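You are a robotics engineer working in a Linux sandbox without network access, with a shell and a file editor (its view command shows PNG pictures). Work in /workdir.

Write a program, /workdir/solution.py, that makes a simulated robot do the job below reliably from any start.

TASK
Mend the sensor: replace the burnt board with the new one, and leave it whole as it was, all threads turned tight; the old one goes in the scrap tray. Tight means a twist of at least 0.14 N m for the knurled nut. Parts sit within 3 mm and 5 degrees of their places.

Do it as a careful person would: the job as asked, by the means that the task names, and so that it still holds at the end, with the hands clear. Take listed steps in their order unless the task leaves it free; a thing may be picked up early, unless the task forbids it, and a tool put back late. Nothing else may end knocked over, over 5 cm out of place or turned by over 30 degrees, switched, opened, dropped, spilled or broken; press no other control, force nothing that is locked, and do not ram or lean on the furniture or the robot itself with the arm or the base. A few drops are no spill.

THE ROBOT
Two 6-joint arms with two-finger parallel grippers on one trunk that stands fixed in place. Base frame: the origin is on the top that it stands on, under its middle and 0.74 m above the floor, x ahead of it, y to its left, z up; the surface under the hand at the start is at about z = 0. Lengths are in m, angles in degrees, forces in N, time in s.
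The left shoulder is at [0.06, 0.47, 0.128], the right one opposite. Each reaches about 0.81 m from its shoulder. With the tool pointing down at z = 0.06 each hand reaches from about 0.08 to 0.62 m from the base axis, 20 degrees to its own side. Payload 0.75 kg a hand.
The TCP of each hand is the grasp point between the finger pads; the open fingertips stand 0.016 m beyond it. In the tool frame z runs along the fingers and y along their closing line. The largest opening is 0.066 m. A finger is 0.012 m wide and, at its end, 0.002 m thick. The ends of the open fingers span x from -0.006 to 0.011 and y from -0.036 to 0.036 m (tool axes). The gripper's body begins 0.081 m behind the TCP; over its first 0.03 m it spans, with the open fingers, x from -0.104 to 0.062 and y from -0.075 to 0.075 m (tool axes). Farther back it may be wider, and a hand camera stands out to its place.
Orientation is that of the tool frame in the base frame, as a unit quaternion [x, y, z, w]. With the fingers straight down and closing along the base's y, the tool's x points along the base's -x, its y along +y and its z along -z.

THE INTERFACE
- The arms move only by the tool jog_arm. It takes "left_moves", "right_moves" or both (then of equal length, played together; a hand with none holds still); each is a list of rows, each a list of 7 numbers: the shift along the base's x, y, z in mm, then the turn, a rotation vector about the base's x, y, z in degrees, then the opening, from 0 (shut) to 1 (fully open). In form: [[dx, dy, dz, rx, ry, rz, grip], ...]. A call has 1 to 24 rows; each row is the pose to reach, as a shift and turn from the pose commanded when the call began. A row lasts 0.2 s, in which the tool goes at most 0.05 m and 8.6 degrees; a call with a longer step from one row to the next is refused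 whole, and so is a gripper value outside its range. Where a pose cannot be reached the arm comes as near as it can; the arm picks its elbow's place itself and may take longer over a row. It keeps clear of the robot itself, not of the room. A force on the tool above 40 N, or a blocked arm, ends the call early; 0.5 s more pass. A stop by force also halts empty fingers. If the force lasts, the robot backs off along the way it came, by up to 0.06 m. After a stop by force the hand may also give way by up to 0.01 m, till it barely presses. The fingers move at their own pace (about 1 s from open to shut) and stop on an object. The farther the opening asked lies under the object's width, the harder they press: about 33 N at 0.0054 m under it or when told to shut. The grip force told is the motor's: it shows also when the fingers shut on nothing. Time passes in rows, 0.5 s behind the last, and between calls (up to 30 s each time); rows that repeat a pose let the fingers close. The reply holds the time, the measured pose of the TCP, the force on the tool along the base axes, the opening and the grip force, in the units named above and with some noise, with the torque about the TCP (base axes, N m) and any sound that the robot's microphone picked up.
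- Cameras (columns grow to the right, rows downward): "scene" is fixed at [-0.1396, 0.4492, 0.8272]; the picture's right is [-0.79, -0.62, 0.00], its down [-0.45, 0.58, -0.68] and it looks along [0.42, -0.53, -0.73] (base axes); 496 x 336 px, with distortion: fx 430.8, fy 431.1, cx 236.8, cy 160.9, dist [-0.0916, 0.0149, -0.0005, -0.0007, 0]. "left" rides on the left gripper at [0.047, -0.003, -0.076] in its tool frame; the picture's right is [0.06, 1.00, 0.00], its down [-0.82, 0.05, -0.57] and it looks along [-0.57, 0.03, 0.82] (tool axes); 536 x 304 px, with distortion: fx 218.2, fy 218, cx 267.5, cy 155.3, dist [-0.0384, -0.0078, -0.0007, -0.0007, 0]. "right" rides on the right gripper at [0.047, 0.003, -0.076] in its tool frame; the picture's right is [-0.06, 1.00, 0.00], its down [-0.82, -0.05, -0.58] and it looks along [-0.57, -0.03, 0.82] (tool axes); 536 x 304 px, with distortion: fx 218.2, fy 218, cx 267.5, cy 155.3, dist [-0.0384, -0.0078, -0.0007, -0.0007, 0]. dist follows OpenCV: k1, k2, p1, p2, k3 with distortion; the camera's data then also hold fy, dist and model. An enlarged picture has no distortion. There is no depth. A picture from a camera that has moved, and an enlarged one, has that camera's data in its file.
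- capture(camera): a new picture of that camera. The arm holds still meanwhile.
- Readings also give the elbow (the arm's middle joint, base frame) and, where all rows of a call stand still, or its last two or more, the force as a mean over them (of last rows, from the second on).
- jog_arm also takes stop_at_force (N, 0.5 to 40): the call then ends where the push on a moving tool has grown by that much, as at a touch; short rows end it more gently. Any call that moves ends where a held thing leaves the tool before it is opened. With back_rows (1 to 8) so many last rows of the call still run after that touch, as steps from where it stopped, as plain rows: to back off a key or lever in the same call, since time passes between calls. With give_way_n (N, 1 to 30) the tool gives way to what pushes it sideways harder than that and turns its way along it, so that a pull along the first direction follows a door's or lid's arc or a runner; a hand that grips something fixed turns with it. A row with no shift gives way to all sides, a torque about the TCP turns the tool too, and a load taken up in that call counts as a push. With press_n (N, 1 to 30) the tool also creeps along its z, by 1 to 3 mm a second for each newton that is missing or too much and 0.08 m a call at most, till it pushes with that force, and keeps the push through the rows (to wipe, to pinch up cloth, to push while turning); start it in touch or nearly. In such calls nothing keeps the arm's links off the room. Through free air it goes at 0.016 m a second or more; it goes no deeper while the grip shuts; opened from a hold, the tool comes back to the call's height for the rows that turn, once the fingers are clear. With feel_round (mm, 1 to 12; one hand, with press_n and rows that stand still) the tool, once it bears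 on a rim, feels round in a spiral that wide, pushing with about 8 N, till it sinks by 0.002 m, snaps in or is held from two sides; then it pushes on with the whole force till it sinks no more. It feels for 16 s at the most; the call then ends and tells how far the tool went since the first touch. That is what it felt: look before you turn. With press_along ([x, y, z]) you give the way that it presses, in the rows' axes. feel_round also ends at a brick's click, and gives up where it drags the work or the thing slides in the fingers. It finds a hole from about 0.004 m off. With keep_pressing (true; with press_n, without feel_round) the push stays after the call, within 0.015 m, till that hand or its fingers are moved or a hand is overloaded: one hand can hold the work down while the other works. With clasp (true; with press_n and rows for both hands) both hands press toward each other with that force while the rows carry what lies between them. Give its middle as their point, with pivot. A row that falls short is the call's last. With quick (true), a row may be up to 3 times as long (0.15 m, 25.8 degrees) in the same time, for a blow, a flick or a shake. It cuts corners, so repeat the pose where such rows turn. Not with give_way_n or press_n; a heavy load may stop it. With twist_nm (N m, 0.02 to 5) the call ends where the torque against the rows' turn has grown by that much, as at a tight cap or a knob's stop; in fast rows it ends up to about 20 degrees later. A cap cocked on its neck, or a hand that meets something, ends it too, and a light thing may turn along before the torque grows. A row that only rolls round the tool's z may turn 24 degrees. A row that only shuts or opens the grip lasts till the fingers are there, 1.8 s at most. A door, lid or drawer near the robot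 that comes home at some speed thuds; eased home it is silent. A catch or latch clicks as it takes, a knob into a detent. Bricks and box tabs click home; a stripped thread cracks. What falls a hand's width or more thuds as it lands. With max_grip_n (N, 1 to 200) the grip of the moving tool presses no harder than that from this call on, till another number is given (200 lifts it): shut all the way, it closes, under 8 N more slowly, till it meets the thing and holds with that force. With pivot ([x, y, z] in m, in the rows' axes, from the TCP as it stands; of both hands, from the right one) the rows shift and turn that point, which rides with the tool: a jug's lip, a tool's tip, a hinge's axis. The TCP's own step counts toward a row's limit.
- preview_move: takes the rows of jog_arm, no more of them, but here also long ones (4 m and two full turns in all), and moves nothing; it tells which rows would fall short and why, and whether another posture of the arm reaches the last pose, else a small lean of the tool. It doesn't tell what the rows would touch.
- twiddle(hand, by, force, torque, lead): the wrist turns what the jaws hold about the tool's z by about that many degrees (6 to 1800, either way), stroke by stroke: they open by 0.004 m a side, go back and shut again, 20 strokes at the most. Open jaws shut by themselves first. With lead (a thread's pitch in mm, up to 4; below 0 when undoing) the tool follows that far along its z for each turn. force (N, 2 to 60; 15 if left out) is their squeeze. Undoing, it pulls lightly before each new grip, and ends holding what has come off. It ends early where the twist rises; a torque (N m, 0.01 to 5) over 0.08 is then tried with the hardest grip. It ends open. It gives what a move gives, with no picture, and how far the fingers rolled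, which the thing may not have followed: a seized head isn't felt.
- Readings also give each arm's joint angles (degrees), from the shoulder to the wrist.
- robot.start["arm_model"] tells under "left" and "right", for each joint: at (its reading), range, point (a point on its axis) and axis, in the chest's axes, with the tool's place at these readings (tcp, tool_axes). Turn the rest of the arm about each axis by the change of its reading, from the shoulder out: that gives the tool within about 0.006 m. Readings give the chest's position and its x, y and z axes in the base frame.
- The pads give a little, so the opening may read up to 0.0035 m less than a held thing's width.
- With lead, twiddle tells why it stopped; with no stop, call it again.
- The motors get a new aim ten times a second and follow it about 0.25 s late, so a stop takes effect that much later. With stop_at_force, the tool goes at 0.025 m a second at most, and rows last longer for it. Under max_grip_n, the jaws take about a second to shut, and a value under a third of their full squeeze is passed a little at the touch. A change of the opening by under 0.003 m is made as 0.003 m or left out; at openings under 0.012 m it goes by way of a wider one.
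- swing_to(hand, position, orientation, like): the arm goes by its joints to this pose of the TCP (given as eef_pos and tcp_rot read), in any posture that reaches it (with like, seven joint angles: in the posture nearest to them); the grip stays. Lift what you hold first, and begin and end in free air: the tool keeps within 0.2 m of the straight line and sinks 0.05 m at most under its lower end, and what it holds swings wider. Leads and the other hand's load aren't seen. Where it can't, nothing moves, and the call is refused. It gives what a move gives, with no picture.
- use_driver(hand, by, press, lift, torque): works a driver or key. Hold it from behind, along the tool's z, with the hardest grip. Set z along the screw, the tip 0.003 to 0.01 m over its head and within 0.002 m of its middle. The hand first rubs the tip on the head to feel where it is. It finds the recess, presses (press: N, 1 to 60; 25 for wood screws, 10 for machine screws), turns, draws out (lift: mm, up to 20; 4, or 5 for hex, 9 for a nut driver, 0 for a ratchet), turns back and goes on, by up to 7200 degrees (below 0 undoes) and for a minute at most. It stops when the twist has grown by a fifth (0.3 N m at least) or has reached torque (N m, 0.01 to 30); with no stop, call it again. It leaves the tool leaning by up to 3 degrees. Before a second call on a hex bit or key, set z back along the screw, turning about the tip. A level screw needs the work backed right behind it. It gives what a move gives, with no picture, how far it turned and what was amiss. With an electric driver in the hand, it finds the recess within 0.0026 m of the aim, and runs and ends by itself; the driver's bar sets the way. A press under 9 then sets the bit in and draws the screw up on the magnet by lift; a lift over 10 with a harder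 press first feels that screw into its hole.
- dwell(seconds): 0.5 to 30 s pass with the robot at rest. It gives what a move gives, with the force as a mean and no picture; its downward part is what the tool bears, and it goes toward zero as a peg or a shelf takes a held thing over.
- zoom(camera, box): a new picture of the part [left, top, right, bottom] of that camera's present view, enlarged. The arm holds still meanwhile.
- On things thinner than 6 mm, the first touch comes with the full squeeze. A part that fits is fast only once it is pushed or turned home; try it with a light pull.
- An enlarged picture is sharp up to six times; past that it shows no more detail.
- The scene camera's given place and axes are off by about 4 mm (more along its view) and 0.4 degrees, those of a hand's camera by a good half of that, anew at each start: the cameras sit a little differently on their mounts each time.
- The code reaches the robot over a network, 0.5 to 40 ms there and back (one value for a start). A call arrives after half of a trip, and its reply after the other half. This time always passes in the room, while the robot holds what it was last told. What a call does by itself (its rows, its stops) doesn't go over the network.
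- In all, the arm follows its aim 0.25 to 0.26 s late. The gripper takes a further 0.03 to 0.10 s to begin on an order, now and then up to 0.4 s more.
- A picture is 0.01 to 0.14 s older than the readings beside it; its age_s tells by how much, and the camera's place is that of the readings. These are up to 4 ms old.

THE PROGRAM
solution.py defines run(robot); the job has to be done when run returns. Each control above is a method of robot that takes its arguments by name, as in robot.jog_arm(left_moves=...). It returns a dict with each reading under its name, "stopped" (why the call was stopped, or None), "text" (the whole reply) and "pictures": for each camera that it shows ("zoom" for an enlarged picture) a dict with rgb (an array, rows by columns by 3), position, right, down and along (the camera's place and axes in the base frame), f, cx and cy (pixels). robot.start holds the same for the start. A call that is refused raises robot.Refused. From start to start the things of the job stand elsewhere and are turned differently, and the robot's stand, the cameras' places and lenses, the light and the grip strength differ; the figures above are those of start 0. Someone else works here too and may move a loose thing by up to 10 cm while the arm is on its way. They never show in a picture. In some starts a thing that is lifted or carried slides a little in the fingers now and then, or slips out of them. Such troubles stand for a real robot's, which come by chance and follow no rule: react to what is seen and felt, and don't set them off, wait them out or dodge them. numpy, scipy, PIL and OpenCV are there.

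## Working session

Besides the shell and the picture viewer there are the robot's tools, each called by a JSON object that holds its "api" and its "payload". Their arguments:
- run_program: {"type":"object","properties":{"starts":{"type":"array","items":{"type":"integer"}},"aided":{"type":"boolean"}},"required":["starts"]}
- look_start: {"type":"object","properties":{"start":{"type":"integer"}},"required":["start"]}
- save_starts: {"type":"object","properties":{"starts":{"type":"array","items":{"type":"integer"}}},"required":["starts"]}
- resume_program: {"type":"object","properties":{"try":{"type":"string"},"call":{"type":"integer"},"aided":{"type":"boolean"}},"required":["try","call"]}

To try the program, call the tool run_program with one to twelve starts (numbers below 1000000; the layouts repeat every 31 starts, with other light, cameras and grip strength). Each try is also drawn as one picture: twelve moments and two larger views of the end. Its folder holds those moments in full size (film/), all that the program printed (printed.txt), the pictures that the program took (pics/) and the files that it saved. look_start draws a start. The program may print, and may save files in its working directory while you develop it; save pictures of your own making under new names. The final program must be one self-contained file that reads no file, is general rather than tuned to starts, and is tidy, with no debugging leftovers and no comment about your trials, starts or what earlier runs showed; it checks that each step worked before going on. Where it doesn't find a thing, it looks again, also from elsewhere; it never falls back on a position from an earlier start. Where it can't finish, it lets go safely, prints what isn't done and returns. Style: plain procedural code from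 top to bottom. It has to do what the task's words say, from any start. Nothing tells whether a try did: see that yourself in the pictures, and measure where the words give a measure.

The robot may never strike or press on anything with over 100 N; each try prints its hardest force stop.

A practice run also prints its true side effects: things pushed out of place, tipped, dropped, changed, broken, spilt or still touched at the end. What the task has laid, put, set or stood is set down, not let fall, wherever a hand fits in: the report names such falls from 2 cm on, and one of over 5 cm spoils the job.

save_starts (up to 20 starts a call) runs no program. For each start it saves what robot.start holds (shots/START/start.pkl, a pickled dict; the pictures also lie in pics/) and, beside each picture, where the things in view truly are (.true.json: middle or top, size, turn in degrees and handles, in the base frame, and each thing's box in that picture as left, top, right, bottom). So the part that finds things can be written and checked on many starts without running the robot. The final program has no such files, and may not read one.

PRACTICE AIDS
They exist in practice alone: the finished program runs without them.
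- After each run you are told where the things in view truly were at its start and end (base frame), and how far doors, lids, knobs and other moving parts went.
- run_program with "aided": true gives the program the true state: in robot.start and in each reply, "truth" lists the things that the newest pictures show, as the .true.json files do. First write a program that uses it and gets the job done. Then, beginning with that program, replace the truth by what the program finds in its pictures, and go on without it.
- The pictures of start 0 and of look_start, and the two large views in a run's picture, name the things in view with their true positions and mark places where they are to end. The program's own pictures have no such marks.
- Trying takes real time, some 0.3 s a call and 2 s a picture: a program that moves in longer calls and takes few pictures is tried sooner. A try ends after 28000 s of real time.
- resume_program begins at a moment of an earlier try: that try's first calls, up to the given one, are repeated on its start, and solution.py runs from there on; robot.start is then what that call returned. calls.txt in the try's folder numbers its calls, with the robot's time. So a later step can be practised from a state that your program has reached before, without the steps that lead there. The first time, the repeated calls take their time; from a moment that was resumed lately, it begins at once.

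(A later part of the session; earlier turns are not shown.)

```bash
cd /workdir && cp old/solution_049_clean.py solution.py; awk '/STEP 10/,/STEP 11/' runs/050_start2495/log.txt | grep "grasp\|swing\|located\|PRINT\|from\|shut" | cut -c1-170 | head -100
```

```text
[553 640]  located left window (401.8 200.5 -2.5 96.5) [(400, 199, 0, -83.0, 0)]  2
[562 648]   shut window (401.7 196.6 16.8) F(-0.6 1.4 -0.1) Tz-0.04 w48.9 
[565 651]   grasp True (1.8 -0.1 -16.1 -0.3 -1.1 -0.1) [(395, 189, 97, -85.0, 0)] [(296, 30, 0, -59.0, 0)]
[571 656]   grasp True (1.7 -0.1 -16.2 -0.1 -1.1 -0.2) [(298, 29, 94, -59.0, 0)] [(296, 30, 0, -59.0, 0)]
[579 663]   from (299.2 29.1 100.1)
[581 666]   swing 90.0 (301.1 25.1 99.1) F(-5.3 9.0 15.8) Tz0.02 w48.9 
[582 666]   grasp True (1.8 -0.1 -16.1 0.1 -2.3 -0.2) [(299, 24, 82, -59.0, 0)] [(296, 30, 0, -59.0, 0)]
[585 668]   grasp True (1.9 -0.1 -16.1 0.0 -2.3 -0.2) [(297, 27, 91, -59.0, 0)] [(296, 30, 0, -59.0, 0)]
[587 670]   from (299.0 29.3 99.9)
[589 673]   swing 90.0 (299.1 28.8 99.3) F(-4.1 7.0 15.5) Tz0.00 w48.9 
[590 673]   grasp True (1.8 -0.1 -16.1 0.0 -3.1 -0.2) [(297, 28, 82, -59.0, 0)] [(296, 30, 0, -59.0, 0)]
[593 675]   grasp True (1.8 -0.1 -16.1 0.1 -3.0 -0.2) [(296, 30, 92, -59.0, 0)] [(296, 30, 0, -59.0, 0)]
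[599 680]   from (298.6 30.2 102.0)
[601 683]   swing 90.0 (299.9 27.0 99.2) F(-5.1 9.4 13.0) Tz0.00 w48.9 
[602 683]   grasp True (1.9 -0.1 -16.2 0.0 -3.8 -0.3) [(298, 26, 82, -59.0, 0)] [(296, 30, 0, -59.0, 0)]
[605 685]   grasp True (1.9 -0.1 -16.2 -0.1 -3.8 -0.3) [(298, 27, 95, -59.0, 0)] [(296, 30, 0, -59.0, 0)]
[606 686]   from (300.0 28.9 101.5)
[608 689]   swing 90.0 (299.9 27.3 99.2) F(-5.1 10.4 15.1) Tz-0.02 w48.9 
[609 689]   grasp True (1.9 -0.1 -16.1 -0.0 -4.4 -0.3) [(298, 26, 82, -59.0, 0)] [(296, 30, 0, -59.0, 0)]
[612 692]   grasp True (1.9 -0.1 -16.2 -0.0 -4.4 -0.3) [(297, 28, 96, -59.0, 1)] [(296, 30, 0, -59.0, 0)]
[618 696]   from (298.3 29.3 100.2)
[620 700]   swing 90.1 (299.5 28.0 99.3) F(-3.9 7.8 17.3) Tz0.00 w48.9 
[621 700]   grasp True (1.9 -0.1 -16.2 -0.0 -5.1 -0.3) [(298, 27, 82, -59.0, 1)] [(296, 30, 0, -59.0, 0)]
[624 702]   grasp True (2.0 -0.1 -16.2 -0.1 -5.0 -0.3) [(298, 26, 91, -59.0, 0)] [(296, 30, 0, -59.0, 0)]
[625 703]   from (299.7 31.0 101.2)
[627 706]   swing 90.1 (299.3 32.0 99.3) F(-3.5 6.8 18.3) Tz-0.04 w48.9 
[628 706]   grasp True (2.0 -0.1 -16.1 -0.1 -5.6 -0.3) [(298, 30, 82, -59.0, 0)] [(296, 30, 0, -59.0, 0)]
[629 707] PRINT Trying again: the window does not go onto the studs
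[634 713]   grasp True (2.0 -0.1 -16.1 -0.2 -5.6 -0.3) [(175, 261, 43, -60.0, 0)] [(296, 30, 0, -59.0, 0)]
[645 724]  located left sensor (299.0 31.0 -1.0 120.1) [(296, 30, 0, -59.0, 0)] {} 2
[650 729]  located left window (179.2 260.3 -2.3 120.0) [(177, 257, 0, -59.0, 0)]  2
[659 738]   shut window (178.4 258.0 16.3) F(0.7 0.2 -0.1) Tz0.04 w48.9 
[662 740]   grasp True (1.6 -0.0 -16.3 -0.7 -0.3 -0.9) [(171, 257, 106, -58.0, 1)] [(296, 30, 0, -59.0, 0)]
[667 745]   grasp True (1.9 -0.1 -16.3 -0.5 -0.2 -1.0) [(297, 31, 89, -59.0, 1)] [(296, 30, 0, -59.0, 0)]
[674 751]   from (299.8 29.1 100.4)
[676 754]   swing 90.3 (301.1 26.4 99.2) F(-2.4 3.7 17.4) Tz-0.02 w48.9 
[677 754]   grasp True (2.0 -0.1 -16.2 -0.3 -1.5 -0.9) [(299, 26, 82, -59.0, 0)] [(296, 30, 0, -59.0, 0)]
[680 756]   grasp True (2.0 -0.1 -16.3 -0.2 -1.4 -0.9) [(297, 29, 90, -59.0, 0)] [(296, 30, 0, -59.0, 0)]
[685 760]   from (299.5 29.1 102.6)
[687 763]   swing 90.4 (298.9 28.6 99.3) F(-5.0 8.4 15.6) Tz0.02 w48.9 
[688 763]   grasp True (2.1 0.0 -16.6 0.1 -1.7 -0.9) [(297, 28, 82, -59.0, 0)] [(296, 30, 0, -59.0, 0)]
[691 765]   grasp True (2.1 -0.1 -16.3 -0.0 -2.1 -0.9) [(297, 27, 95, -59.0, 0)] [(296, 30, 0, -59.0, 0)]
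[700 773]   from (299.5 30.0 101.2)
[702 776]   swing 90.4 (300.2 30.1 99.6) F(0.3 -0.4 18.4) Tz-0.08 w48.9 
[703 776]   grasp True (2.2 -0.1 -16.3 0.1 -2.8 -0.9) [(298, 29, 82, -59.0, 0)] [(296, 30, 0, -59.0, 0)]
[706 778]   grasp True (2.2 -0.1 -16.2 0.2 -2.8 -0.8) [(298, 28, 94, -59.0, 0)] [(296, 30, 0, -59.0, 0)]
[709 780]   from (300.1 29.0 100.3)
[711 784]   swing 90.4 (301.0 28.0 99.3) F(-4.2 7.1 17.3) Tz-0.06 w48.9 
[712 784]   grasp True (2.1 -0.1 -16.3 0.2 -3.7 -0.9) [(299, 27, 82, -59.0, 0)] [(296, 30, 0, -59.0, 0)]
[715 786]   grasp True (2.2 -0.0 -16.3 0.2 -3.8 -0.8) [(298, 26, 95, -59.0, 1)] [(296, 30, 0, -59.0, 0)]
[716 787]   from (298.0 29.2 101.6)
[718 790]   swing 90.5 (298.5 28.2 99.4) F(-3.2 4.9 15.9) Tz-0.01 w48.8 
[719 790]   grasp True (2.3 -0.0 -16.3 0.2 -4.6 -0.8) [(296, 27, 82, -59.0, 0)] [(296, 30, 0, -59.0, 0)]
[722 792]   grasp True (2.2 -0.0 -16.3 0.2 -4.6 -0.8) [(299, 28, 95, -59.0, 0)] [(296, 30, 0, -59.0, 0)]
[731 799]   from (300.1 30.6 103.1)
[733 802]   swing 90.5 (300.0 30.6 99.5) F(-3.7 6.9 13.1) Tz0.01 w48.8 
[734 802]   grasp True (2.3 -0.0 -16.4 0.2 -4.9 -0.8) [(298, 29, 82, -59.0, 0)] [(296, 30, 0, -59.0, 0)]
[735 803] PRINT Trying again: the window does not go onto the studs
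[740 809]   grasp True (3.5 -0.0 -23.1 0.4 -7.0 -0.2) [(176, 260, 34, -59.0, 2)] [(296, 30, 0, -59.0, 0)]
[751 820]  located left sensor (298.9 30.8 -0.8 120.2) [(296, 30, 0, -59.0, 0)] {} 2
[756 825]  located left window (180.1 259.1 -3.0 119.9) [(177, 257, 0, -60.0, 0)]  2
[767 834]   shut window (178.4 255.7 16.3) F(3.2 -1.2 6.8) Tz-0.07 w48.9 
[770 837]   grasp True (2.5 -0.0 -16.3 -0.4 -0.8 -0.1) [(170, 247, 103, -61.0, 1)] [(296, 30, 0, -59.0, 0)]
[775 842]   grasp True (2.7 -0.1 -16.3 -0.3 -0.6 -0.2) [(296, 29, 95, -59.0, 0)] [(296, 30, 0, -59.0, 0)]
[778 844]   from (300.7 28.3 100.5)
[780 847]   swing 90.5 (302.1 25.5 99.3) F(-0.1 2.4 17.8) Tz-0.01 w48.9 
[781 847]   grasp True (2.9 -0.1 -16.1 -0.1 -1.8 -0.2) [(299, 26, 82, -59.0, 0)] [(296, 30, 0, -59.0, 0)]
[784 849]   grasp True (2.9 -0.1 -16.1 -0.0 -1.7 -0.2) [(299, 27, 90, -59.0, 0)] [(296, 30, 0, -59.0, 0)]
[792 856]   from (300.2 28.1 102.1)
[794 859]   swing 90.4 (301.1 27.3 99.3) F(-4.6 10.7 16.9) Tz-0.01 w48.9 
[795 859]   grasp True (3.0 -0.1 -16.0 -0.1 -2.7 -0.2) [(299, 27, 82, -59.0, 1)] [(296, 30, 0, -59.0, 0)]
[798 861]   grasp True (3.0 -0.1 -16.1 -0.1 -2.6 -0.2) [(297, 27, 93, -59.0, 1)] [(296, 30, 0, -59.0, 0)]
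[803 865]   from (299.9 29.6 101.1)
[805 868]   swing 90.4 (298.6 30.9 90.7) F(0.8 -1.9 2.1) Tz-0.03 w48.9 
[806 868]   grasp True (2.9 -0.0 -16.5 0.0 -2.2 -0.2) [(296, 31, 73, -59.0, 0)] [(296, 30, 0, -59.0, 0)]
[815 877]  located left sensor (297.0 32.4 -2.0 120.3) [(296, 30, 0, -59.0, 0)] {} 3
```

```bash
cd /workdir && md5sum solution.py old/solution_049_clean.py && wc -l solution.py src/*.py && cat src/*.py | md5sum
```

```text
489aa4e20497893bd303179d04b4afb8  solution.py
489aa4e20497893bd303179d04b4afb8  old/solution_049_clean.py
  1725 solution.py
    84 src/10_geometry.py
   232 src/20_arm.py
   307 src/30_vision.py
   202 src/40_parts.py
   400 src/50_moves.py
   492 src/60_job.py
     8 src/90_run.py
  3450 total
489aa4e20497893bd303179d04b4afb8  -
```

```bash
cd /workdir && grep -n "def put_on_studs" -A 140 solution.py
```

```text
1385:def put_on_studs(job, arm):
1386-    """Threads the held part onto both studs, or the held nut onto its stud, and sets it down there."""
1387-    name = arm["held"]["name"]
1388-    glance(job, arm, "sensor")
1389-    seat = seat_of(job, name)
1390-    seat = levelled(pose(seat[:3, 3] - job["places"]["sensor"][:3, 3]) @ facing(arm, job["places"]["sensor"]))
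1391-    clear = STUD_TOP - KINDS[name]["seat"]
1392-    for dx, dy in ((0, 0), (0, 0), (1.2, 0), (-1.2, 0), (0, 1.2), (0, -1.2)):
1393-        aim = seat @ flat(dx, dy)
1394-        travel(arm, load_to(arm, raised(aim, clear + 14)))
1395-        if not measure_grasp(arm) or askew_by(arm) > (7 if name in NUTS else 1.5 * SLANT):
1396-            raise Trouble("the %s does not sit straight in the fingers" % name)
1397-        entry = load_to(arm, raised(aim, clear))
1398-        go(arm, swung_up(arm, entry, 5), 5)
1399-        settle(arm, swung_up(arm, entry, 4), 0.6, 1.5, 1.2, 8)
1400-        swing_down(arm, entry[2, 3] - 7)
1401-        measure_grasp(arm)
1402-        now = tool(arm) @ arm["held"]["grasp"]
1403-        if gap(aim, now)[2] < clear - 3 and tilt_of(now) < 6:
1404-            go(arm, load_to(arm, raised(aim, -5)), 5, free=False)
1405-            if abs(gap(load_to(arm, aim), tool(arm))[2]) < 4.3:
1406-                job["doubt"] = name
1407-                return let_go(job, arm)
1408-        go(arm, raised(tool(arm), gap(tool(arm), entry)[2] + 10), 5, free=False)
1409-    raise Trouble("the %s does not go onto the studs" % name)
1410-
1411-
1412-# ---------------------------------------------------------------- the nuts
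1413-
1414-def turn_over(job, arm, name, P):
1415-    """Gives a fallen nut a quarter turn toward upright: on open table, a leaning hand rolls it half round."""
1416-    chart(job, overview(job, arm))
1417-    spot = free_spot(job, [arm], name, roomy=True) @ flat(-45, 0)
1418-    pick(job, arm, name, P)
1419-    set_down(job, arm, spot)
1420-    form = job["form"][name]
1421-    for _ in range(2):
1422-        middle = spot @ flat(0, 0, form["middle"])
1423-        goal = hand_at(middle @ pose(turn=(0, LEAN, 0)), -PAD, 0, -2)
1424-        go(arm, goal @ flat(0, 0, -30), opening=42)
1425-        found = fit(take(arm, corners(spot, form, 12)), spot, form, (3, 3, 2, 1.5, 1.5, 1))
1426-        if found["score"] < 0.5:
1427-            raise Trouble("the %s is not where it was set down" % name)
1428-        spot = flat(*stood(found)[:3, 3], yaw_of(spot))
1429-    come_down(arm, goal, 42)
1430-    shut_on(arm, name)
1431-    middle = inv(tool(arm)) @ middle
1432-    go(arm, raised(tool(arm), 50), 10)
1433-    roll(arm, -np.copysign(180, wrist(arm)), 0)
1434-    for above in (10, 0):
1435-        go(arm, raised(tool(arm), spot[2, 3] + 9 + above - (tool(arm) @ middle)[2, 3]), 4 + above, free=above > 0)
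1436-    relax(arm)
1437-    set_fingers(arm, NUT_OPENING)
1438-    go(arm, raised(tool(arm), CLEAR), 15)
1439-
1440-
1441-def at_nut(job, arm, name, angle):
1442-    """The tool's pose for turning the nut, with the wrist at this roll."""
1443-    level = NUT_LEVEL + np.clip(job["on"][name] - NUT_SEAT, 0, NUT_LOOSE - NUT_SEAT) / 2
1444-    return with_wrist(arm, hand_at(job["places"]["sensor"], KINDS[name]["x"], 0, level), angle)
1445-
1446-
1447-def grip_nut(job, arm, name, angle):
1448-    """Rolls the wrist to this angle, clear of the gel, then centres on the nut as it is seen and grips it."""
1449-    goal = at_nut(job, arm, name, angle)
1450-    afar = norm(gap(tool(arm), goal)[:3]) > 9
1451-    if not afar:
1452-        set_fingers(arm, NUT_OPENING)
1453-    travel(arm, with_wrist(arm, raised(goal, 22 if afar else 12), wrist(arm)), NUT_OPENING)
1454-    roll(arm, angle - wrist(arm), NUT_OPENING)
1455-    if afar:
1456-        watch_nut(job, arm, name)
1457-        come_down(arm, at_nut(job, arm, name, angle), NUT_OPENING)
1458-    else:
1459-        go(arm, goal, 6)
1460-    for allowed in (1.1, 1.1, 1.6, 2.5):
1461-        watch_nut(job, arm, name)
1462-        goal = at_nut(job, arm, name, angle)
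1463-        settle(arm, goal, 0.8, 1.3, 1.3, 8)
1464-        shut_on(arm, name)
1465-        if norm(gap(tool(arm), goal)[:2]) < allowed:
1466-            return
1467-        relax(arm)
1468-        set_fingers(arm, NUT_OPENING)
1469-    raise Trouble("the fingers do not come to the middle of the %s" % name)
1470-
1471-
1472-def stud_depth(job, arm, name):
1473-    """How far beyond the tool the nut's stud shows; the errors of the arm's readings have no part in that."""
1474-    found = view_stud(job, arm, name, 4)[1]
1475-    stud = arm["mount"] @ found["seen"] @ flat(KINDS[name]["x"], 0, NUT_SEAT)
1476-    return stud[2, 3] if found["score"] > 0.5 else np.nan
1477-
1478-
1479-def pull_off(job, arm, name):
1480-    """Pulls lightly on the gripped nut. If it rises and the sensor stays, takes it off; else gives way again."""
1481-    before, height = tool(arm), job["on"][name]
1482-    hold(job, arm, name, before @ DOWN @ flat(0, 0, job["places"]["sensor"][2, 3] + NUT_LOOSE - before[2, 3]), NUT)
1483-    depth = stud_depth(job, arm, name)
1484-    go(arm, raised(before, 10), 4, free=False)
1485-    light = arm["force"][2] > -9
1486-    if stud_depth(job, arm, name) - depth > (3 if light else 6):
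1487-        go(arm, raised(before, 22), 5, free=False)
1488-        return True
1489-    arm["held"], job["on"][name] = None, height
1490-    go(arm, before, 4, free=False)
1491-    relax(arm)
1492-    return False
1493-
1494-
1495-def unscrew(job, arm, name):
1496-    """Turns the nut back, stroke by stroke, till it comes off its stud."""
1497-    job["tightened"].discard(name)
1498-    for _ in range(14):
1499-        grip_nut(job, arm, name, -STROKE)
1500-        bear_down(arm, 1)
1501-        if roll(arm, 2 * STROKE, 0):
1502-            raise Trouble("the hand was stopped in turning the %s" % name)
1503-        relax(arm)
1504-        job["on"][name] += STROKE / 180
1505-        if job["on"][name] > NUT_LOOSE and pull_off(job, arm, name):
1506-            return
1507-    raise Trouble("the %s does not come off" % name)
1508-
1509-
1510-def twist(arm):
1511-    return abs(arm["reply"][arm["side"] + "_torque"][2])
1512-
1513-
1514-def seated(job, arm, name):
1515-    """Tells whether the nut is down on the bezel, by where lines of sight from two sides cross."""
1516-    lines, way = [], -np.copysign(1, wrist(arm))
1517-    for turn in (0, 180, -120, 60):
1518-        if len(lines) < 2:
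1519-            roll(arm, way * turn, NUT_OPENING)
1520-            lines += filter(None, [watch_nut(job, arm, name)])
1521-    if len(lines) < 2:
1522-        return False
1523-    (eye, sight), (other_eye, other_sight) = lines
1524-    share = np.linalg.lstsq(np.c_[sight, -other_sight], other_eye - eye, rcond=None)[0][0]
1525-    job["on"][name] = eye[2] + share * sight[2] - NUT["top"]
```

```bash
cd /workdir && cat src/10_geometry.py src/20_arm.py
```

```text
"""Mends the gel touch sensor with two soft arms and their hand cameras.

The two knurled nuts and the four cover parts come off the studs and are laid on bare table. The burnt board
goes into the scrap tray, the new board and the cover go back on, and the nuts are turned tight.

Things are found by fitting their edges to pictures, and each arm learns the errors of its own readings from
such fits. Poses are 4 x 4 matrices in the base frame; lengths are in mm and angles in degrees.
"""
import cv2
import numpy as np
from numpy.linalg import inv, norm
from scipy import ndimage
from scipy.optimize import least_squares
from scipy.spatial.transform import Rotation


class Trouble(Exception):
    """A step that could not be brought about."""


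class Slip(Trouble):
    """The held thing has left the fingers."""


# ---------------------------------------------------------------- poses

def pose(shift=(0, 0, 0), turn=(0, 0, 0)):
    T = np.eye(4)
    T[:3, :3] = Rotation.from_rotvec(np.array(turn, float), degrees=True).as_matrix()
    T[:3, 3] = shift
    return T


def frame(axes, metres):
    """The pose with these three axes and this origin."""
    u, _, v = np.linalg.svd(np.array(axes, float).T)
    T = pose(np.array(metres) * 1000)
    T[:3, :3] = u @ v
    return T


def flat(x, y, z=0, yaw=0):
    return pose((x, y, z), (0, 0, yaw))


def turn_of(T):
    return Rotation.from_matrix(T[:3, :3]).as_rotvec(degrees=True)


def yaw_of(T):
    return np.degrees(np.arctan2(T[1, 0], T[0, 0]))


def tilt_of(T):
    return np.degrees(np.arccos(np.clip(T[2, 2], -1, 1)))


def levelled(T, z=None):
    return flat(T[0, 3], T[1, 3], T[2, 3] if z is None else z, yaw_of(T))


def raised(T, dz):
    return pose((0, 0, dz)) @ T


def gap(A, B):
    """Shift and turn that lead from pose A to pose B, in the common axes."""
    return np.r_[B[:3, 3] - A[:3, 3], turn_of(B @ inv(A))]


def apply(T, points):
    return np.asarray(points, float) @ T[:3, :3].T + T[:3, 3]


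def wrap(angle, period=360):
    return (angle + period / 2) % period - period / 2


def box_distance(x, y, a, b, r=0):
    """Signed distance from a rectangle with half sides a and b and corner radius r."""
    u, v = abs(x) - a + r, abs(y) - b + r
    return np.hypot(np.maximum(u, 0), np.maximum(v, 0)) + np.minimum(np.maximum(u, v), 0) - r


# ---------------------------------------------------------------- the arms

JOINTS = [0, 1, 3, 4, 5, 6]
SHOULDER = np.array([0, 1, 0, 0, 0, 0])
MARGINS = np.array([3, 3, 22, 3, 4, 3])  # kept from the ends of the joints' ranges
FRICTION = np.array([0.11, 0.65, 0.41, 0.16, 0.18, 0.17])  # how far a moving joint trails its order
YIELD = 0.0126  # degrees by which shoulder and elbow give, for each newton and each mm a degree of lever
OPENING = 66.0
TIP = 16.0  # from the TCP to the fingertips
DOWN = pose(turn=(180, 0, 0))


def new_arm(robot, side):
    start = robot.start
    model = start["arm_model"][side]
    chest = frame(start["chest axes"], start["chest position"])
    axes = np.array(model["axis"])[JOINTS] @ chest[:3, :3].T
    arm = dict(robot=robot, side=side, at=np.array(model["at"])[JOINTS],
               limits=np.array(model["range"])[JOINTS], axes=axes / norm(axes, axis=1)[:, None],
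               points=apply(chest, np.array(model["point"])[JOINTS] * 1000),
               home=chest @ frame(model["tool_axes"], model["tcp"]), lens=start["pictures"][side],
               table=np.median(start["pictures"][side]["rgb"], (0, 1)), offset=np.zeros(6), opening=OPENING,
               views=[], held=None, resting=False, aligned=False, surveys=0)
    read(arm, start)
    T = forward(arm, arm["q"])[0]
    arm["mount"] = inv(T) @ given_camera(arm["lens"])
    arm["order"] = solve(arm, flat(*T[:3, 3], 90 * round(yaw_of(T) / 90)) @ DOWN, arm["q"])
    arm["sag"] = arm["mean sag"] = arm["order"] - arm["q"]
    return arm


def forward(arm, q):
    """Tool pose and Jacobian at joint angles q."""
    T, points, axes = np.eye(4), [], []
    for point, axis, angle in zip(arm["points"], arm["axes"], np.radians(q - arm["at"])):
        points.append(T[:3, :3] @ point + T[:3, 3])
        axes.append(T[:3, :3] @ axis)
        step = np.eye(4)
        step[:3, :3] = cv2.Rodrigues(axis * angle)[0]
        step[:3, 3] = point - step[:3, :3] @ point
        T = T @ step
    T = T @ arm["home"]
    return T, np.vstack([np.radians(np.cross(axes, T[:3, 3] - np.array(points))).T, np.array(axes).T])


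def solve(arm, goal, q):
    for _ in range(25):
        T, J = forward(arm, q)
        miss = gap(T, goal)
        if norm(miss) < 0.005:
            return q
        step = np.linalg.solve(J.T @ J + 1e-4 * np.eye(6), J.T @ miss)
        q = q + step * min(1, 15 / abs(step).max())
    return None


def joints_for(arm, goal):
    """The joint readings at which the tool truly has this pose; None if it is out of reach."""
    q = arm["at"].copy()
    out = goal[:2, 3] - arm["points"][0, :2]
    was = arm["home"][:2, 3] - arm["points"][0, :2]
    swing = wrap(np.degrees(np.arctan2(out[1], out[0]) - np.arctan2(was[1], was[0])))
    q[0] += swing * np.sign(arm["axes"][0, 2])
    q[5] += wrap(yaw_of(goal) - yaw_of(arm["home"]) - swing) * np.sign(arm["axes"][5, 2])
    q = solve(arm, goal, q)
    if q is None:
        return None
    q = q - arm["offset"]
    q[5] = wrap(q[5])
    return q if np.all((q > arm["limits"][:, 0] + MARGINS) & (q < arm["limits"][:, 1] - MARGINS)) else None


def read(arm, reply):
    """Takes over a reply's readings; joint angles and TCP pose together are finer than either."""
    side = arm["side"]
    q = np.array(reply[side + "_joint angles"])[JOINTS]
    T, J = forward(arm, q)
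    told = frame(Rotation.from_quat(reply[side + "_tcp_rot"]).as_matrix().T, reply[side + "_eef_pos"])
    arm["q"] = q + np.linalg.solve(J.T @ J + 4 * np.eye(6), J.T @ gap(T, told))
    arm["width"] = reply[side + "_grip_width"] * 1000
    arm["force"] = np.array(reply[side + "_wrist_force"])
    arm["reply"] = reply


def tool(arm):
    return forward(arm, arm["q"] + arm["offset"])[0]


def camera(arm):
    return tool(arm) @ arm["mount"]


def slack(arm):
    """How far the order to each joint leads it; within FRICTION, the joint stays where it is."""
    return arm["order"] - arm["sag"] - arm["q"]


def play(arm, orders, opening=None, **options):
    """Gives the joints these orders in turn, as rows of jog_arm. Returns why it was stopped, if so."""
    opening = arm["opening"] = arm["opening"] if opening is None else opening
    path, last = [], arm["order"]
    for order in orders:
        change = gap(forward(arm, last)[0], forward(arm, order)[0])
        rolling = not np.any((order - last)[:5])
        count = int(abs(order - last)[5] / 23.5 if rolling else max(norm(change[:3]) / 45, norm(change[3:]) / 8)) + 1
        path += [last + (order - last) * (k + 1) / count for k in range(count)]
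        last = order
    for first in range(0, len(path), 24):
        begin = forward(arm, arm["order"])[0]
        rows = [[*gap(begin, forward(arm, order)[0]).tolist(), opening / OPENING] for order in path[first:first + 24]]
        read(arm, arm["robot"].jog_arm(**{arm["side"] + "_moves": rows}, **options))
        stopped, held = arm["reply"]["stopped"], arm["held"]
        arm["order"] = path[first + len(rows) - 1]
        if stopped or "out of reach" in arm["reply"]["text"]:
            stopped = stopped or ("out of reach" if abs(slack(arm)).max() > 5 else None)
            arm["order"] = arm["q"] + arm["mean sag"]
        if held and arm["width"] < held["width"] - 5:
            arm["held"] = None
            raise Slip("the %s slipped from the fingers" % held["name"])
        if stopped:
            return stopped
    return None


def learn_sag(arm, before):
    """After a move through free air, each joint that moved trails its order by its friction."""
    moved = arm["q"] - before
    lead = np.where(abs(moved) > 0.4, np.sign(moved) * FRICTION, np.clip(slack(arm), -1.5 * FRICTION, 1.5 * FRICTION))
    arm["sag"] = np.where((np.arange(6) < 3) | (abs(moved) > 1) | (abs(slack(arm)) > 0.5),
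                          arm["order"] - arm["q"] - lead, arm["sag"])
    arm["mean sag"] = 0.9 * arm["mean sag"] + 0.1 * arm["sag"]


def go(arm, goal, step=35.0, opening=None, free=True, **options):
    """Takes the tool along a straight line to the goal, by so many mm a row, leading each joint by its friction."""
    begin, end = arm["q"], joints_for(arm, goal)
    if end is None:
        raise Trouble("a place is out of the %s arm's reach" % arm["side"])
    origin = tool(arm)
    way = goal[:3, 3] - origin[:3, 3]
    swing = max(norm(turn_of(goal @ inv(origin))), abs(end - begin)[5] - abs(end - begin)[0])
    count = int(1.15 * max(norm(way) / step, swing / min(6.5, step / 3))) + 1
    path = [begin]
    for share in np.arange(1, count + 1) / count:
        share -= 0.15 * np.sin(2 * np.pi * share) / (2 * np.pi)
        q = begin + share * (end - begin) + arm["offset"]
        T = forward(arm, q)[0]
        T[:3, 3] = origin[:3, 3] + share * way
        straight = solve(arm, T, q)
        path.append((q if straight is None else straight) - arm["offset"])
    lead, orders = np.clip(slack(arm), -FRICTION, FRICTION), []
    for k in range(count):
        lead = np.where(abs(path[k + 1] - path[k]) > 0.03 / count, np.sign(path[k + 1] - path[k]) * FRICTION, lead)
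        orders += [q + arm["sag"] + lead for q in (path[k:k + 2] if k == 0 and step < 20 else path[k + 1:k + 2])]
    stopped = play(arm, orders, opening, **options)
    if free and not stopped:
        learn_sag(arm, path[max(0, count - 3)] if count > 3 else begin)
    return stopped


def settle(arm, goal, within=0.5, height=1.0, lean=0.8, tries=12):
    """Creeps to the goal, leaving the finest part to the wrist. Tells whether it got there."""
    scale = np.array([within, within, height, lean, lean, within])
    for attempt in range(tries + 1):
        T, J = forward(arm, arm["q"] + arm["offset"])
        miss = gap(T, goal) / scale
        there = max(norm(miss[:2]), abs(miss[2]), norm(miss[3:5]), abs(miss[5])) < 1
        if there or attempt == tries:
            return there
        J = J / scale[:, None]
        used = np.ones(6, bool)
        for _ in range(2):
            move = np.linalg.solve((J * used).T @ (J * used) + np.diag([8, 8, 8, 1, 1, 1]), (J * used).T @ miss)
            used = abs(move) > 0.05
        way, before = np.where(abs(move) > 0.03, np.sign(move), 0), arm["q"]
        if play(arm, [arm["order"] + move + way * np.maximum(0.8 * FRICTION - way * slack(arm), 0)]):
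            return False
        learn_sag(arm, before)


def swung_up(arm, goal, height):
    """The pose at this height over the goal from which the shoulder alone brings the tool there."""
    q = solve(arm, goal, arm["q"] + arm["offset"])
    if q is None:
        raise Trouble("a place is out of the %s arm's reach" % arm["side"])
    return forward(arm, q + SHOULDER * height / forward(arm, q)[1][2, 1])[0]


def swing_down(arm, level):
    """Lowers the tool by the shoulder alone: its way then doesn't depend on when the other joints break loose."""
    sink = -forward(arm, arm["q"])[1][2, 1]
    begin = arm["order"] + SHOULDER * (np.sign(sink) * FRICTION - slack(arm))
    for _ in range(2):
        depth = tool(arm)[2, 3] - level
        if depth > 2:
            play(arm, [begin + SHOULDER * share * depth / sink for share in np.linspace(0, 1, 5)])
            begin = arm["order"]


def relax(arm):
    """Takes the strain off the joints, so that they don't creep."""
    play(arm, [arm["q"] + arm["sag"]])


def bear_down(arm, force):
    """Has shoulder and elbow press the tool down with about this force beyond their friction."""
    lever = -forward(arm, arm["q"])[1][2] * (0, 1, 1, 0, 0, 0)
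    play(arm, [arm["q"] + arm["sag"] + np.sign(lever) * FRICTION + YIELD * force * lever])


def set_fingers(arm, opening, **options):
    play(arm, [arm["order"]] * 2, opening, **options)


def wrist(arm, q=None):
    """The wrist's roll; above zero is anticlockwise seen from above."""
    return (arm["q"] if q is None else q)[5] * np.sign(arm["axes"][5, 2])


def with_wrist(arm, goal, angle):
    """The goal, turned about the tool's axis so that the wrist has this roll."""
    reachable = [(turn, q) for turn in (0, 90) for q in [joints_for(arm, goal @ flat(0, 0, 0, turn))] if q is not None]
    if not reachable:
        raise Trouble("a place is out of the %s arm's reach" % arm["side"])
    return goal @ flat(0, 0, 0, reachable[0][0] + wrist(arm, reachable[0][1]) - angle)


def roll(arm, angle, opening, step=23.0, **options):
    """Sets the fingers, then rolls the wrist alone by this angle."""
    count = int(abs(angle) / step) + 1
    change = np.array([0, 0, 0, 0, 0, angle * np.sign(arm["axes"][5, 2])])
    return play(arm, [arm["order"] + change * k / count for k in range(count + 1)], opening, **options)
```

```bash
cd /workdir && cat src/50_moves.py
```

```text
# ---------------------------------------------------------------- getting about

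CLEAR = 105.0  # fingertips at this height pass over the sensor, also with a load
REACH = 540.0  # from a shoulder, with the fingers down
STATIONS = [(250, 150), (300, 90), (230, 280)]  # where the hands look round, each on its own side


def hand_at(P, x=0.0, y=0.0, z=0.0):
    """The tool's pose with its fingertips at this point of the frame P."""
    return P @ flat(x, y, z + TIP) @ DOWN


def to_shoulder(arm, T):
    return arm["points"][0, :2] - T[:2, 3]


def reaches(arm, T):
    return norm(to_shoulder(arm, T)) <= REACH


def radial(arm, T):
    """The level frame at T whose x points to the arm's shoulder."""
    x, y = to_shoulder(arm, T)
    return flat(*T[:3, 3], np.degrees(np.arctan2(y, x)))


def facing(arm, T):
    """T or T turned by half a turn: the one that suits the wrist and keeps the gripper's body off the trunk."""
    def merit(U):
        return U[:3, 0] @ radial(arm, U)[:3, 0] + min(0, norm(apply(U, (-100, 0, 0))[:2]) - 85) / 15

    return max((T, T @ flat(0, 0, 0, 180)), key=merit)


def off_trunk(T):
    """Tells whether the gripper keeps clear of the robot's trunk at this pose."""
    out = norm(T[:2, 3])
    return out > 94 + 16 * abs(T[:2, 1] @ T[:2, 3]) / out


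def within_reach(arm, goal):
    """The goal, drawn toward the shoulder and turned a little if need be."""
    for back in range(0, 200, 10):
        for turn in (0, 20, -20):
            T = pose(back * radial(arm, goal)[:3, 0]) @ goal @ flat(0, 0, 0, turn)
            if off_trunk(T) and joints_for(arm, T) is not None:
                return T
    raise Trouble("a place is out of the %s arm's reach" % arm["side"])


def travel(arm, goal, opening=None):
    """Goes to the goal; unless that is close by, at a height that clears everything."""
    here = tool(arm)
    way = gap(here, goal)
    stations = [(goal, opening)]
    if norm(way[:2]) > 45 or abs(way[5]) > 15:
        stations = [(within_reach(arm, raised(T, CLEAR + TIP - T[2, 3])), fingers)
                    for T, fingers in ((here, None), (goal, opening)) if T[2, 3] < CLEAR + TIP - 6] + stations
    for station, fingers in stations:
        if go(arm, station, opening=fingers):
            raise Trouble("the %s arm was stopped on its way" % arm["side"])


def rest(arm):
    if not arm["resting"]:
        travel(arm, with_wrist(arm, hand_at(flat(300, 1.02 * arm["points"][0, 1]), z=265), 0), OPENING)
        arm["resting"] = True


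def use(job, arm):
    """Makes this the working arm, with the other one out of its way."""
    for other in job["arms"]:
        if other is not arm:
            rest(other)
    arm["resting"] = False
    job["arm"] = arm
    return arm


def arm_for(job, *names):
    """The arm that reaches the first of these things and, if one does, the others too; gauged on first use."""
    def cost(arm):
        far = [norm(to_shoulder(arm, job["places"][name])) for name in names if name in job["places"]]
        return max(far[0], REACH), max(far) > REACH, max(far) - 40 * (arm is job["arm"])

    arm = use(job, min(job["arms"], key=cost))
    if not arm["views"]:
        learn_arm(job, arm, names[0])
    return arm


# ---------------------------------------------------------------- looking

def forms(job, name):
    """What the thing may look like: the sensor with and without the part that is in doubt."""
    if name != "sensor":
        return [KINDS[name]]
    doubt = job["doubt"]
    return [sensor_kind(job["on"])] + ([sensor_kind({**job["on"], doubt: KINDS[doubt]["seat"]})] if doubt else [])


def seat_of(job, name):
    """The pose of a part or nut on the sensor."""
    return job["places"]["sensor"] @ flat(KINDS[name]["x"], 0, job["on"].get(name, KINDS[name]["seat"]))


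def in_tray(job, P):
    return np.all(abs(apply(inv(job["places"]["scrap tray"]), P[:3, 3])[:2]) < (40, 28))


def ground(job, name, P):
    """The height of what the thing stands on at P."""
    return TRAY_FLOOR if name != "scrap tray" and in_tray(job, P) else 0.0


def lies_flat(job, name, P):
    return tilt_of(P) < 5 and abs(P[2, 3] - ground(job, name, P)) < 6


def look_round(job, arm, x, y, count=6):
    """Whole pictures to all sides from high above this place."""
    station = within_reach(arm, hand_at(radial(arm, flat(np.clip(x, 220, 330), y)), z=255))
    travel(arm, with_wrist(arm, station, 180 / count - 180), OPENING)
    pictures = []
    for turn in [0] + [360 / count] * (count - 1):
        roll(arm, turn, OPENING)
        arm["aligned"] = arm["aligned"] or find_mount(arm)
        pictures.append(overview(job, arm))
    return pictures


def clashes(job, points, but):
    """Tells whether any of the points lies in the table, the sensor or a part, but for the named ones."""
    others = [(job["places"]["sensor"], KINDS["base"])]
    for part in PARTS:
        if part not in but and (part in job["on"] or part in job["places"]):
            others.append((seat_of(job, part) if part in job["on"] else job["places"][part], KINDS[part]))
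    for T, thing in others:
        x, y, z = apply(inv(T), points).T
        if np.any((box_distance(x, y, *thing["half"]) < 0) & (z < thing["top"])):
            return True
    return points[:, 2].min() < -3


def fits_in(job, name, P):
    (a, b), thick = KINDS[name]["half"], KINDS[name]["top"]
    points = [(i * a, j * b, thick / 2) for i in (-0.85, -0.4, 0, 0.4, 0.85) for j in (-0.7, 0, 0.7)]
    return not clashes(job, apply(P, points), [name] if name in NUTS else [name] + NUTS)


def room_for_fingers(job, T, opening, name):
    points = [(x, side * (opening / 2 + 2 + 0.45 * up), TIP - up)
              for x in (-5, 12) for side in (1, -1) for up in (0, 8, 15)]
    return not clashes(job, apply(T, points), [name])


def may_lean(job, name, P):
    """Tells whether a part at P is off the table, or so near another thing that it may lean on that."""
    if name not in PARTS:
        return False
    rim = outline(*np.add(KINDS[name]["half"], 4), 10, 6)[0]
    return not lies_flat(job, name, P) or clashes(job, apply(P, np.c_[rim, np.full(len(rim), 4)]), [name])


def distinct(job, name, found, least):
    """The best of these (score, pose) that lie apart, each turned the way nearest to the thing's last pose."""
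    places, (apart, count) = [], (15, 5) if name in NUTS else (45, 3)
    for score, P in sorted(found, key=lambda c: -c[0]):
        if score > least and P[0, 3] < 450 and norm(P[:2, 3]) > 75 and all(norm(gap(P, Q)[:2]) > apart for Q in places):
            turned = abs(wrap(yaw_of(P) - yaw_of(job["places"].get(name, P)))) > 90
            places.append(P @ flat(0, 0, 0, 180 * turned))
    return places[:count]


def best_places(job, name, pictures):
    """The likeliest places of the thing on the table in these pictures."""
    others = [other for other in job["places"] if other not in (name, "scrap tray", *job["on"])]

    def vacant(P):
        apart = all(norm(gap(P, job["places"][other])[:2]) > (35 if other == "sensor" else 15) for other in others)
        return apart and (name not in NUTS or fits_in(job, name, P))

    found = [c for picture in pictures for form in forms(job, name) for c in candidates(picture, form, None, vacant)]
    return distinct(job, name, found, 0.36 if name in NUTS else 0.44)


def next_station(arm):
    x, y = STATIONS[arm["surveys"] % len(STATIONS)]
    arm["surveys"] += 1
    return x, y * np.sign(arm["points"][0, 1])


def survey(job, names):
    """Looks round with both hands, each time from other stations, and notes where the named things seem to be."""
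    pictures = [picture for arm in job["arms"] for picture in look_round(job, use(job, arm), *next_station(arm), 4)]
    for name in names:
        for P in best_places(job, name, pictures)[:1]:
            job["places"][name] = P


def map_table(job, arm, x, y):
    for picture in look_round(job, arm, x, y):
        chart(job, picture)


def examine(job, arm, name, P, spread):
    """An enlarged picture of the thing near P, and the best fit of it."""
    shapes = NUT_FORMS if name in NUTS else forms(job, name)
    picture = take(arm, corners(P, shapes[0], 6 + 2 * spread[0]))
    return picture, best_fit(picture, [P], shapes, spread)


def confirm(job, arm, name, P, close):
    """Looks at the thing from above, then from close by. Returns its pose and form, or None."""
    thing, floor, rough = forms(job, name)[0], ground(job, name, P), not arm["views"]
    P, top = levelled(P, floor), box_of(thing)[2]
    views = [(32, max(top + 50, 110), (7, 7, 7, 3, 3, 3) if rough else (6, 6, 2.5, 1.2, 1.2, 4), np.inf),
             (20, max(top + 14, 50), (1.5, 1.5, 1.5, 0.8, 0.8, 1), 4)]
    least = 0.42 if name in NUTS else 0.5
    for back, height, spread, leeway in views[:1 + close]:
        view = within_reach(arm, hand_at(radial(arm, P) if name in NUTS else facing(arm, P), back, 0, height))
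        if name in PARTS and not all(room_for_fingers(job, view, OPENING + spare, name) for spare in (-10, 10)):
            view = raised(view, CLEAR - height)
        travel(arm, view, OPENING)
        found = examine(job, arm, name, P, spread)[1]
        if (found["score"] < least or tilt_of(found["pose"]) > (11 if rough else 5)
                or abs(found["pose"][2, 3] - floor) > (25 if rough else 6) or norm(gap(P, stood(found))[:2]) > leeway):
            return None
        P, least = stood(found), max(least, 0.75 * min(found["score"], 0.9))
    return P, found["form"]


def confirm_askew(job, arm, name, P):
    """Likewise for a part that has fallen onto something, and may lie high or lean; two views have to agree."""
    thing, lean = KINDS[name], 0.2 if name in NUTS else 1
    views = [(40, 140, (5, 5, 7, 5 * lean, 5 * lean, 4)), (0, CLEAR, (2, 2, 3, 3 * lean, 3 * lean, 1.5))]
    for back, height, spread in views:
        level = radial(arm, P) if name in NUTS else facing(arm, levelled(P))
        travel(arm, within_reach(arm, hand_at(level, back, 0, max(height - P[2, 3], height - 55))), OPENING)
        picture = take(arm, corners(P, thing, 16))
        tried = [P] + [levelled(P, z) @ pose(turn=(*turn, 0)) for z, *turn in ASKEW[:3] if back and name not in NUTS]
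        found = best_fit(picture, tried, FALLEN[name], spread)
        change, P = norm(gap(P, found["pose"])[:3 if name in NUTS else 6]), found["pose"]
        if found["score"] < 0.6 or not fits_in(job, name, P):
            return None
    if change > 8 or tilt_of(P) > 48 or likeness(picture, found["seen"][None], thing)[0] < 0.7:
        return None
    return P if tilt_of(P) > 4 and name not in NUTS else stood(found), found["form"]


def view_stud(job, arm, name, rise=2):
    """A picture from close above a nut's stud, and the sensor as it shows there."""
    picture = take(arm, corners(seat_of(job, name), NUT, 0))
    return picture, fit(picture, job["places"]["sensor"], sensor_kind(job["on"]), (2.5, 2.5, rise, 0.8, 0.8, 2))


def watch_nut(job, arm, name):
    """From close above, notes anew where the sensor stands and how high the nut is.
    If the nut is seen, returns the line of sight to the middle of its top."""
    picture, found = view_stud(job, arm, name)
    if found["score"] < 0.55 or tilt_of(found["pose"]) > 4:
        raise Trouble("the sensor no longer stands where it did")
    stud = found["pose"] @ flat(KINDS[name]["x"], 0)
    job["places"]["sensor"] = stood(found, (KINDS[name]["x"], 0, STUD_TOP))
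    nut = fit(picture, stud @ flat(0, 0, job["on"].get(name, NUT_SEAT + 3)), NUT, (0.15, 0.15, 2.5, 0.1, 0.1, 1))
    if nut["score"] < 0.65:  # a loose nut has play on its stud
        nut = max(nut, fit(picture, stud @ flat(0, 0, NUT_LOOSE), NUT, (0.9, 0.9, 1, 0.5, 0.5, 1)),
                  key=lambda found: found["score"])
    height = (inv(stud) @ nut["pose"])[2, 3]
    if nut["score"] < 0.5 or not NUT_SEAT - 4 < height < NUT_LOOSE + 4:
        return None
    job["on"][name], eye = height, picture["pose"][:3, 3]
    return eye, apply(nut["pose"], (0, 0, NUT["top"])) - eye


def settle_doubt(job, arm):
    """From above the sensor, makes out whether the part in doubt is on it."""
    name, seat = job["doubt"], seat_of(job, job["doubt"])
    if name in NUTS:
        travel(arm, hand_at(levelled(pose(seat[:3, 3]) @ flat(0, 0, 0, yaw_of(tool(arm))), 0), z=96))
        watch_nut(job, arm, name)
    else:
        picture, sensor = examine(job, arm, "sensor", job["places"]["sensor"], (1.5, 1.5, 1.5, 1.5, 1.5, 1))
        found = match(picture, sensor["pose"] @ flat(0, 0, KINDS[name]["seat"]), KINDS[name]["shape"], [0.4] * 6)
        beneath, itself = (likeness(picture, sensor["seen"][None], form)[0] for form in forms(job, "sensor"))
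        if found["score"] > 0.54 and itself > beneath - 0.4:
            job["on"][name] = KINDS[name]["seat"]
    job["doubt"] = None


def guesses(job, arm, name):
    """Places to look for the thing: where it was, then round about, then all round, and last on top of things."""
    last = job["places"][name]
    yield last
    travel(arm, within_reach(arm, hand_at(radial(arm, levelled(last, 0)), 70, 0, 200)), OPENING)
    pictures = [overview(job, arm)]
    yield from best_places(job, name, pictures)
    pictures += look_round(job, arm, *last[:2, 3])
    yield from best_places(job, name, pictures[1:])
    if name in PARTS:
        found = [candidates(picture, FALLEN[name][0], last, lambda P: fits_in(job, name, P)) for picture in pictures]
        yield from distinct(job, name, sum(found, []), 0.33)


def locate(job, arm, name, close=True):
    """Finds the thing afresh; failing that, looks from everywhere for the next try. The hand stays above it."""
    for guess in guesses(job, arm, name):
        if norm(to_shoulder(arm, guess)) > REACH + 25:
            continue
        askew = may_lean(job, name, guess)
        result = confirm_askew(job, arm, name, guess) if askew else confirm(job, arm, name, guess, close)
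        if result:
            job["places"][name], job["form"][name] = result
            job["seen by"][name] = arm["side"]
            if name == "sensor" and job["doubt"]:
                settle_doubt(job, arm)
            return job["places"][name]
    survey(job, [name])
    raise Trouble("the %s is not where it was" % name)


def learn_arm(job, arm, name):
    """Finds the offsets of the arm's joints from several views of one thing."""
    P = locate(job, arm, name, close=False)
    low = 0.7 * (STUD_TOP - box_of(forms(job, name)[0])[2])
    spread = (5, 5, 7, 3, 3, 3)
    for turn, lean, back, height in ((0, 0, 35, 125), (0, 0, 45, 185), (40, 0, 45, 135), (-40, 0, 45, 135),
                                     (0, -20, 25, 135), (0, 0, 25, 108)):
        view = facing(arm, P) @ flat(0, 0, 0, turn) @ flat(back, 0, height - low + TIP) @ pose(turn=(0, lean, 0)) @ DOWN
        go(arm, within_reach(arm, view))
        picture, found = examine(job, arm, name, P, spread)
        if found["score"] > 0.5:
            P, spread = levelled(calibrate(arm, picture, found), 0), (3, 3, 3, 1.5, 1.5, 1.5)
    if len(arm["views"]) < 4:
        arm["views"], arm["offset"] = [], np.zeros(6)
        raise Trouble("the %s arm could not get its bearings" % arm["side"])
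    job["places"][name], job["seen by"][name] = P, None


def glance(job, arm, name):
    """Past the held thing, from one side or the other, makes sure that the sensor or tray stands where it was seen."""
    P, thing = job["places"][name], forms(job, name)[0]
    views = [hand_at(facing(arm, P), 20, y, CLEAR + 10) for y in (100, -100)]
    for view in sorted(views, key=lambda T: abs(T[0, 3] - 240)):
        if 110 < view[0, 3] < 390:
            travel(arm, within_reach(arm, view))
            found = fit(take(arm, corners(P, thing, 10)), P, thing, (2, 2, 1.5, 0.8, 0.8, 1.5))
            if found["score"] > 0.52 and norm(gap(P, stood(found))[:2]) < (4.5 if name == "sensor" else 12):
                return
    raise Trouble("the %s no longer stands where it did" % name)


def free_spot(job, arms, name, roomy=False):
    """A place for the thing on bare table, near the sensor but not by the trunk, that these arms can reach.
    A roomy one also has room for a hand that leans there."""
    taken = np.full(GRID.shape[:2], 999.0)
    for other, P in job["places"].items():
        if other != name and other not in job["on"]:
            local = apply(inv(P), GRID)
            half = (72, 52) if other == "sensor" else KINDS[other]["half"]
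            taken = np.minimum(taken, box_distance(local[..., 0], local[..., 1], *half))
    blots = ndimage.label(~job["bare"], np.ones((3, 3)))[0]
    strange = ((blots > 0) & (np.bincount(blots.ravel())[blots] > 6) & (taken > 20)) | (norm(GRID, axis=-1) < 60)
    open_ = 5 * ndimage.distance_transform_edt(~np.pad(strange, 1, constant_values=True))[1:-1, 1:-1]
    regions = ndimage.label(open_ > 22)[0]
    open_ = open_ * (regions == np.bincount(regions[regions > 0]).argmax())
    room = np.minimum(open_, taken)

    def at(values, points):
        return ndimage.map_coordinates(values, ((points - GRID[0, 0, :2]) / 5).T[::-1], order=1)

    cells = GRID[::2, ::2, :2].reshape(-1, 2)
    nearest, farthest = (280, REACH - 55) if roomy else (230, REACH - (8 if len(arms) > 1 else 30))
    for arm in arms:
        far = norm(cells - arm["points"][0, :2], axis=1)
        cells = cells[(far > nearest) & (far < farthest) & (cells[:, 0] >= 90)]
    detour = norm(cells - job["places"]["sensor"][:2, 3], axis=1) + 3 * np.maximum(0, 200 - norm(cells, axis=1))
    for other in job["arms"]:  # the strip where one hand can pass a board to the other is kept free
        if len(arms) == 1 and other is not arms[0] and not reaches(other, job["places"]["sensor"]):
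            detour += 4 * np.maximum(0, REACH + 50 - norm(cells - other["points"][0, :2], axis=1))
    toward = arms[0]["points"][0, :2] - cells
    length, width = (45, 70) if roomy else (0, 42) if name in NUTS else (27, 52)
    best = (np.inf, None)
    for turn in (-60, -40, -20, 20, 40, 60) if roomy else range(-60, 61, 15):
        yaws = np.arctan2(toward[:, 1], toward[:, 0]) + np.radians(turn)
        along = np.c_[np.cos(yaws), np.sin(yaws)]
        lack = np.maximum(width - np.min([at(room, cells + k * length * along) for k in (-1, 0, 1)], 0), 0)
        for x, y, need in [(0, 50, 30), (0, -50, 30), (-55, 0, 62), (55, 0, 55)][:2 + len(arms)]:  # the gripper's body
            lack = np.maximum(lack, 0.7 * (need - at(open_, cells + x * along + y * along[:, ::-1] * (-1, 1))))
        cost = detour + 0.7 * abs(turn) + 25 * lack
        k = cost.argmin()
        if cost[k] < best[0] and lack[k] < 18:
            best = (cost[k], flat(*cells[k], 0, np.degrees(yaws[k])))
    if best[1] is None:
        if not arms[0]["held"]:
            map_table(job, arms[0], *next_station(arms[0]))
        raise Trouble("there is no room on the table for the %s" % name)
    return best[1]
```

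```bash
cd /workdir && cat mk.sh && ls && ls 050_start2495 | head -50 2>/dev/null; ls tries 2>/dev/null | tail
```

```text
#!/bin/bash
# usage: mk.sh [RESUME] [ONLY]
cd /workdir; (cat src/*.py dev.py; echo "RESUME=${1:-None};ONLY=${2:-None}"; cat log.py) > solution.py; python3 -m py_compile solution.py && echo ok
__pycache__
a1.py
a10.py
a11.py
a12.py
a13.py
a14.py
a15.py
a2.py
a3.py
a4.py
a5.py
a6.py
a7.py
a8.py
a9.py
dev.py
e1.py
e2.py
e3.py
e4.py
e5.py
e6.py
e7.py
e8.py
e9.py
exp1.py
exp2.py
exp3.py
exp4.py
exp5.py
exp6.py
explib.py
kin.py
lib.py
log.py
m.png
mk.sh
mkx.sh
mont.py
old
pics
replay.py
rr.py
runs
shots
solution.py
src
start0
t1.py
t10.py
t11.py
t12.py
t13.py
t14.py
t15.py
t16.py
t17.py
t18.py
t19.py
t2.py
t20.py
t21.py
t22.py
t23.py
t24.py
t25.py
t26.py
t27.py
t28.py
t29.py
t3.py
t30.py
t31.py
t4.py
t5.py
t6.py
t7.py
t8.py
t9.py
tmp
tr.pkl
v1.py
v10.py
v11.py
v12.py
v13.py
v14.py
v2.py
v3.py
v4.py
v5.py
v6.py
v7.py
v8.py
v9.py
vis0.py
vis1.pyls: cannot access '050_start2495': No such file or directory
```

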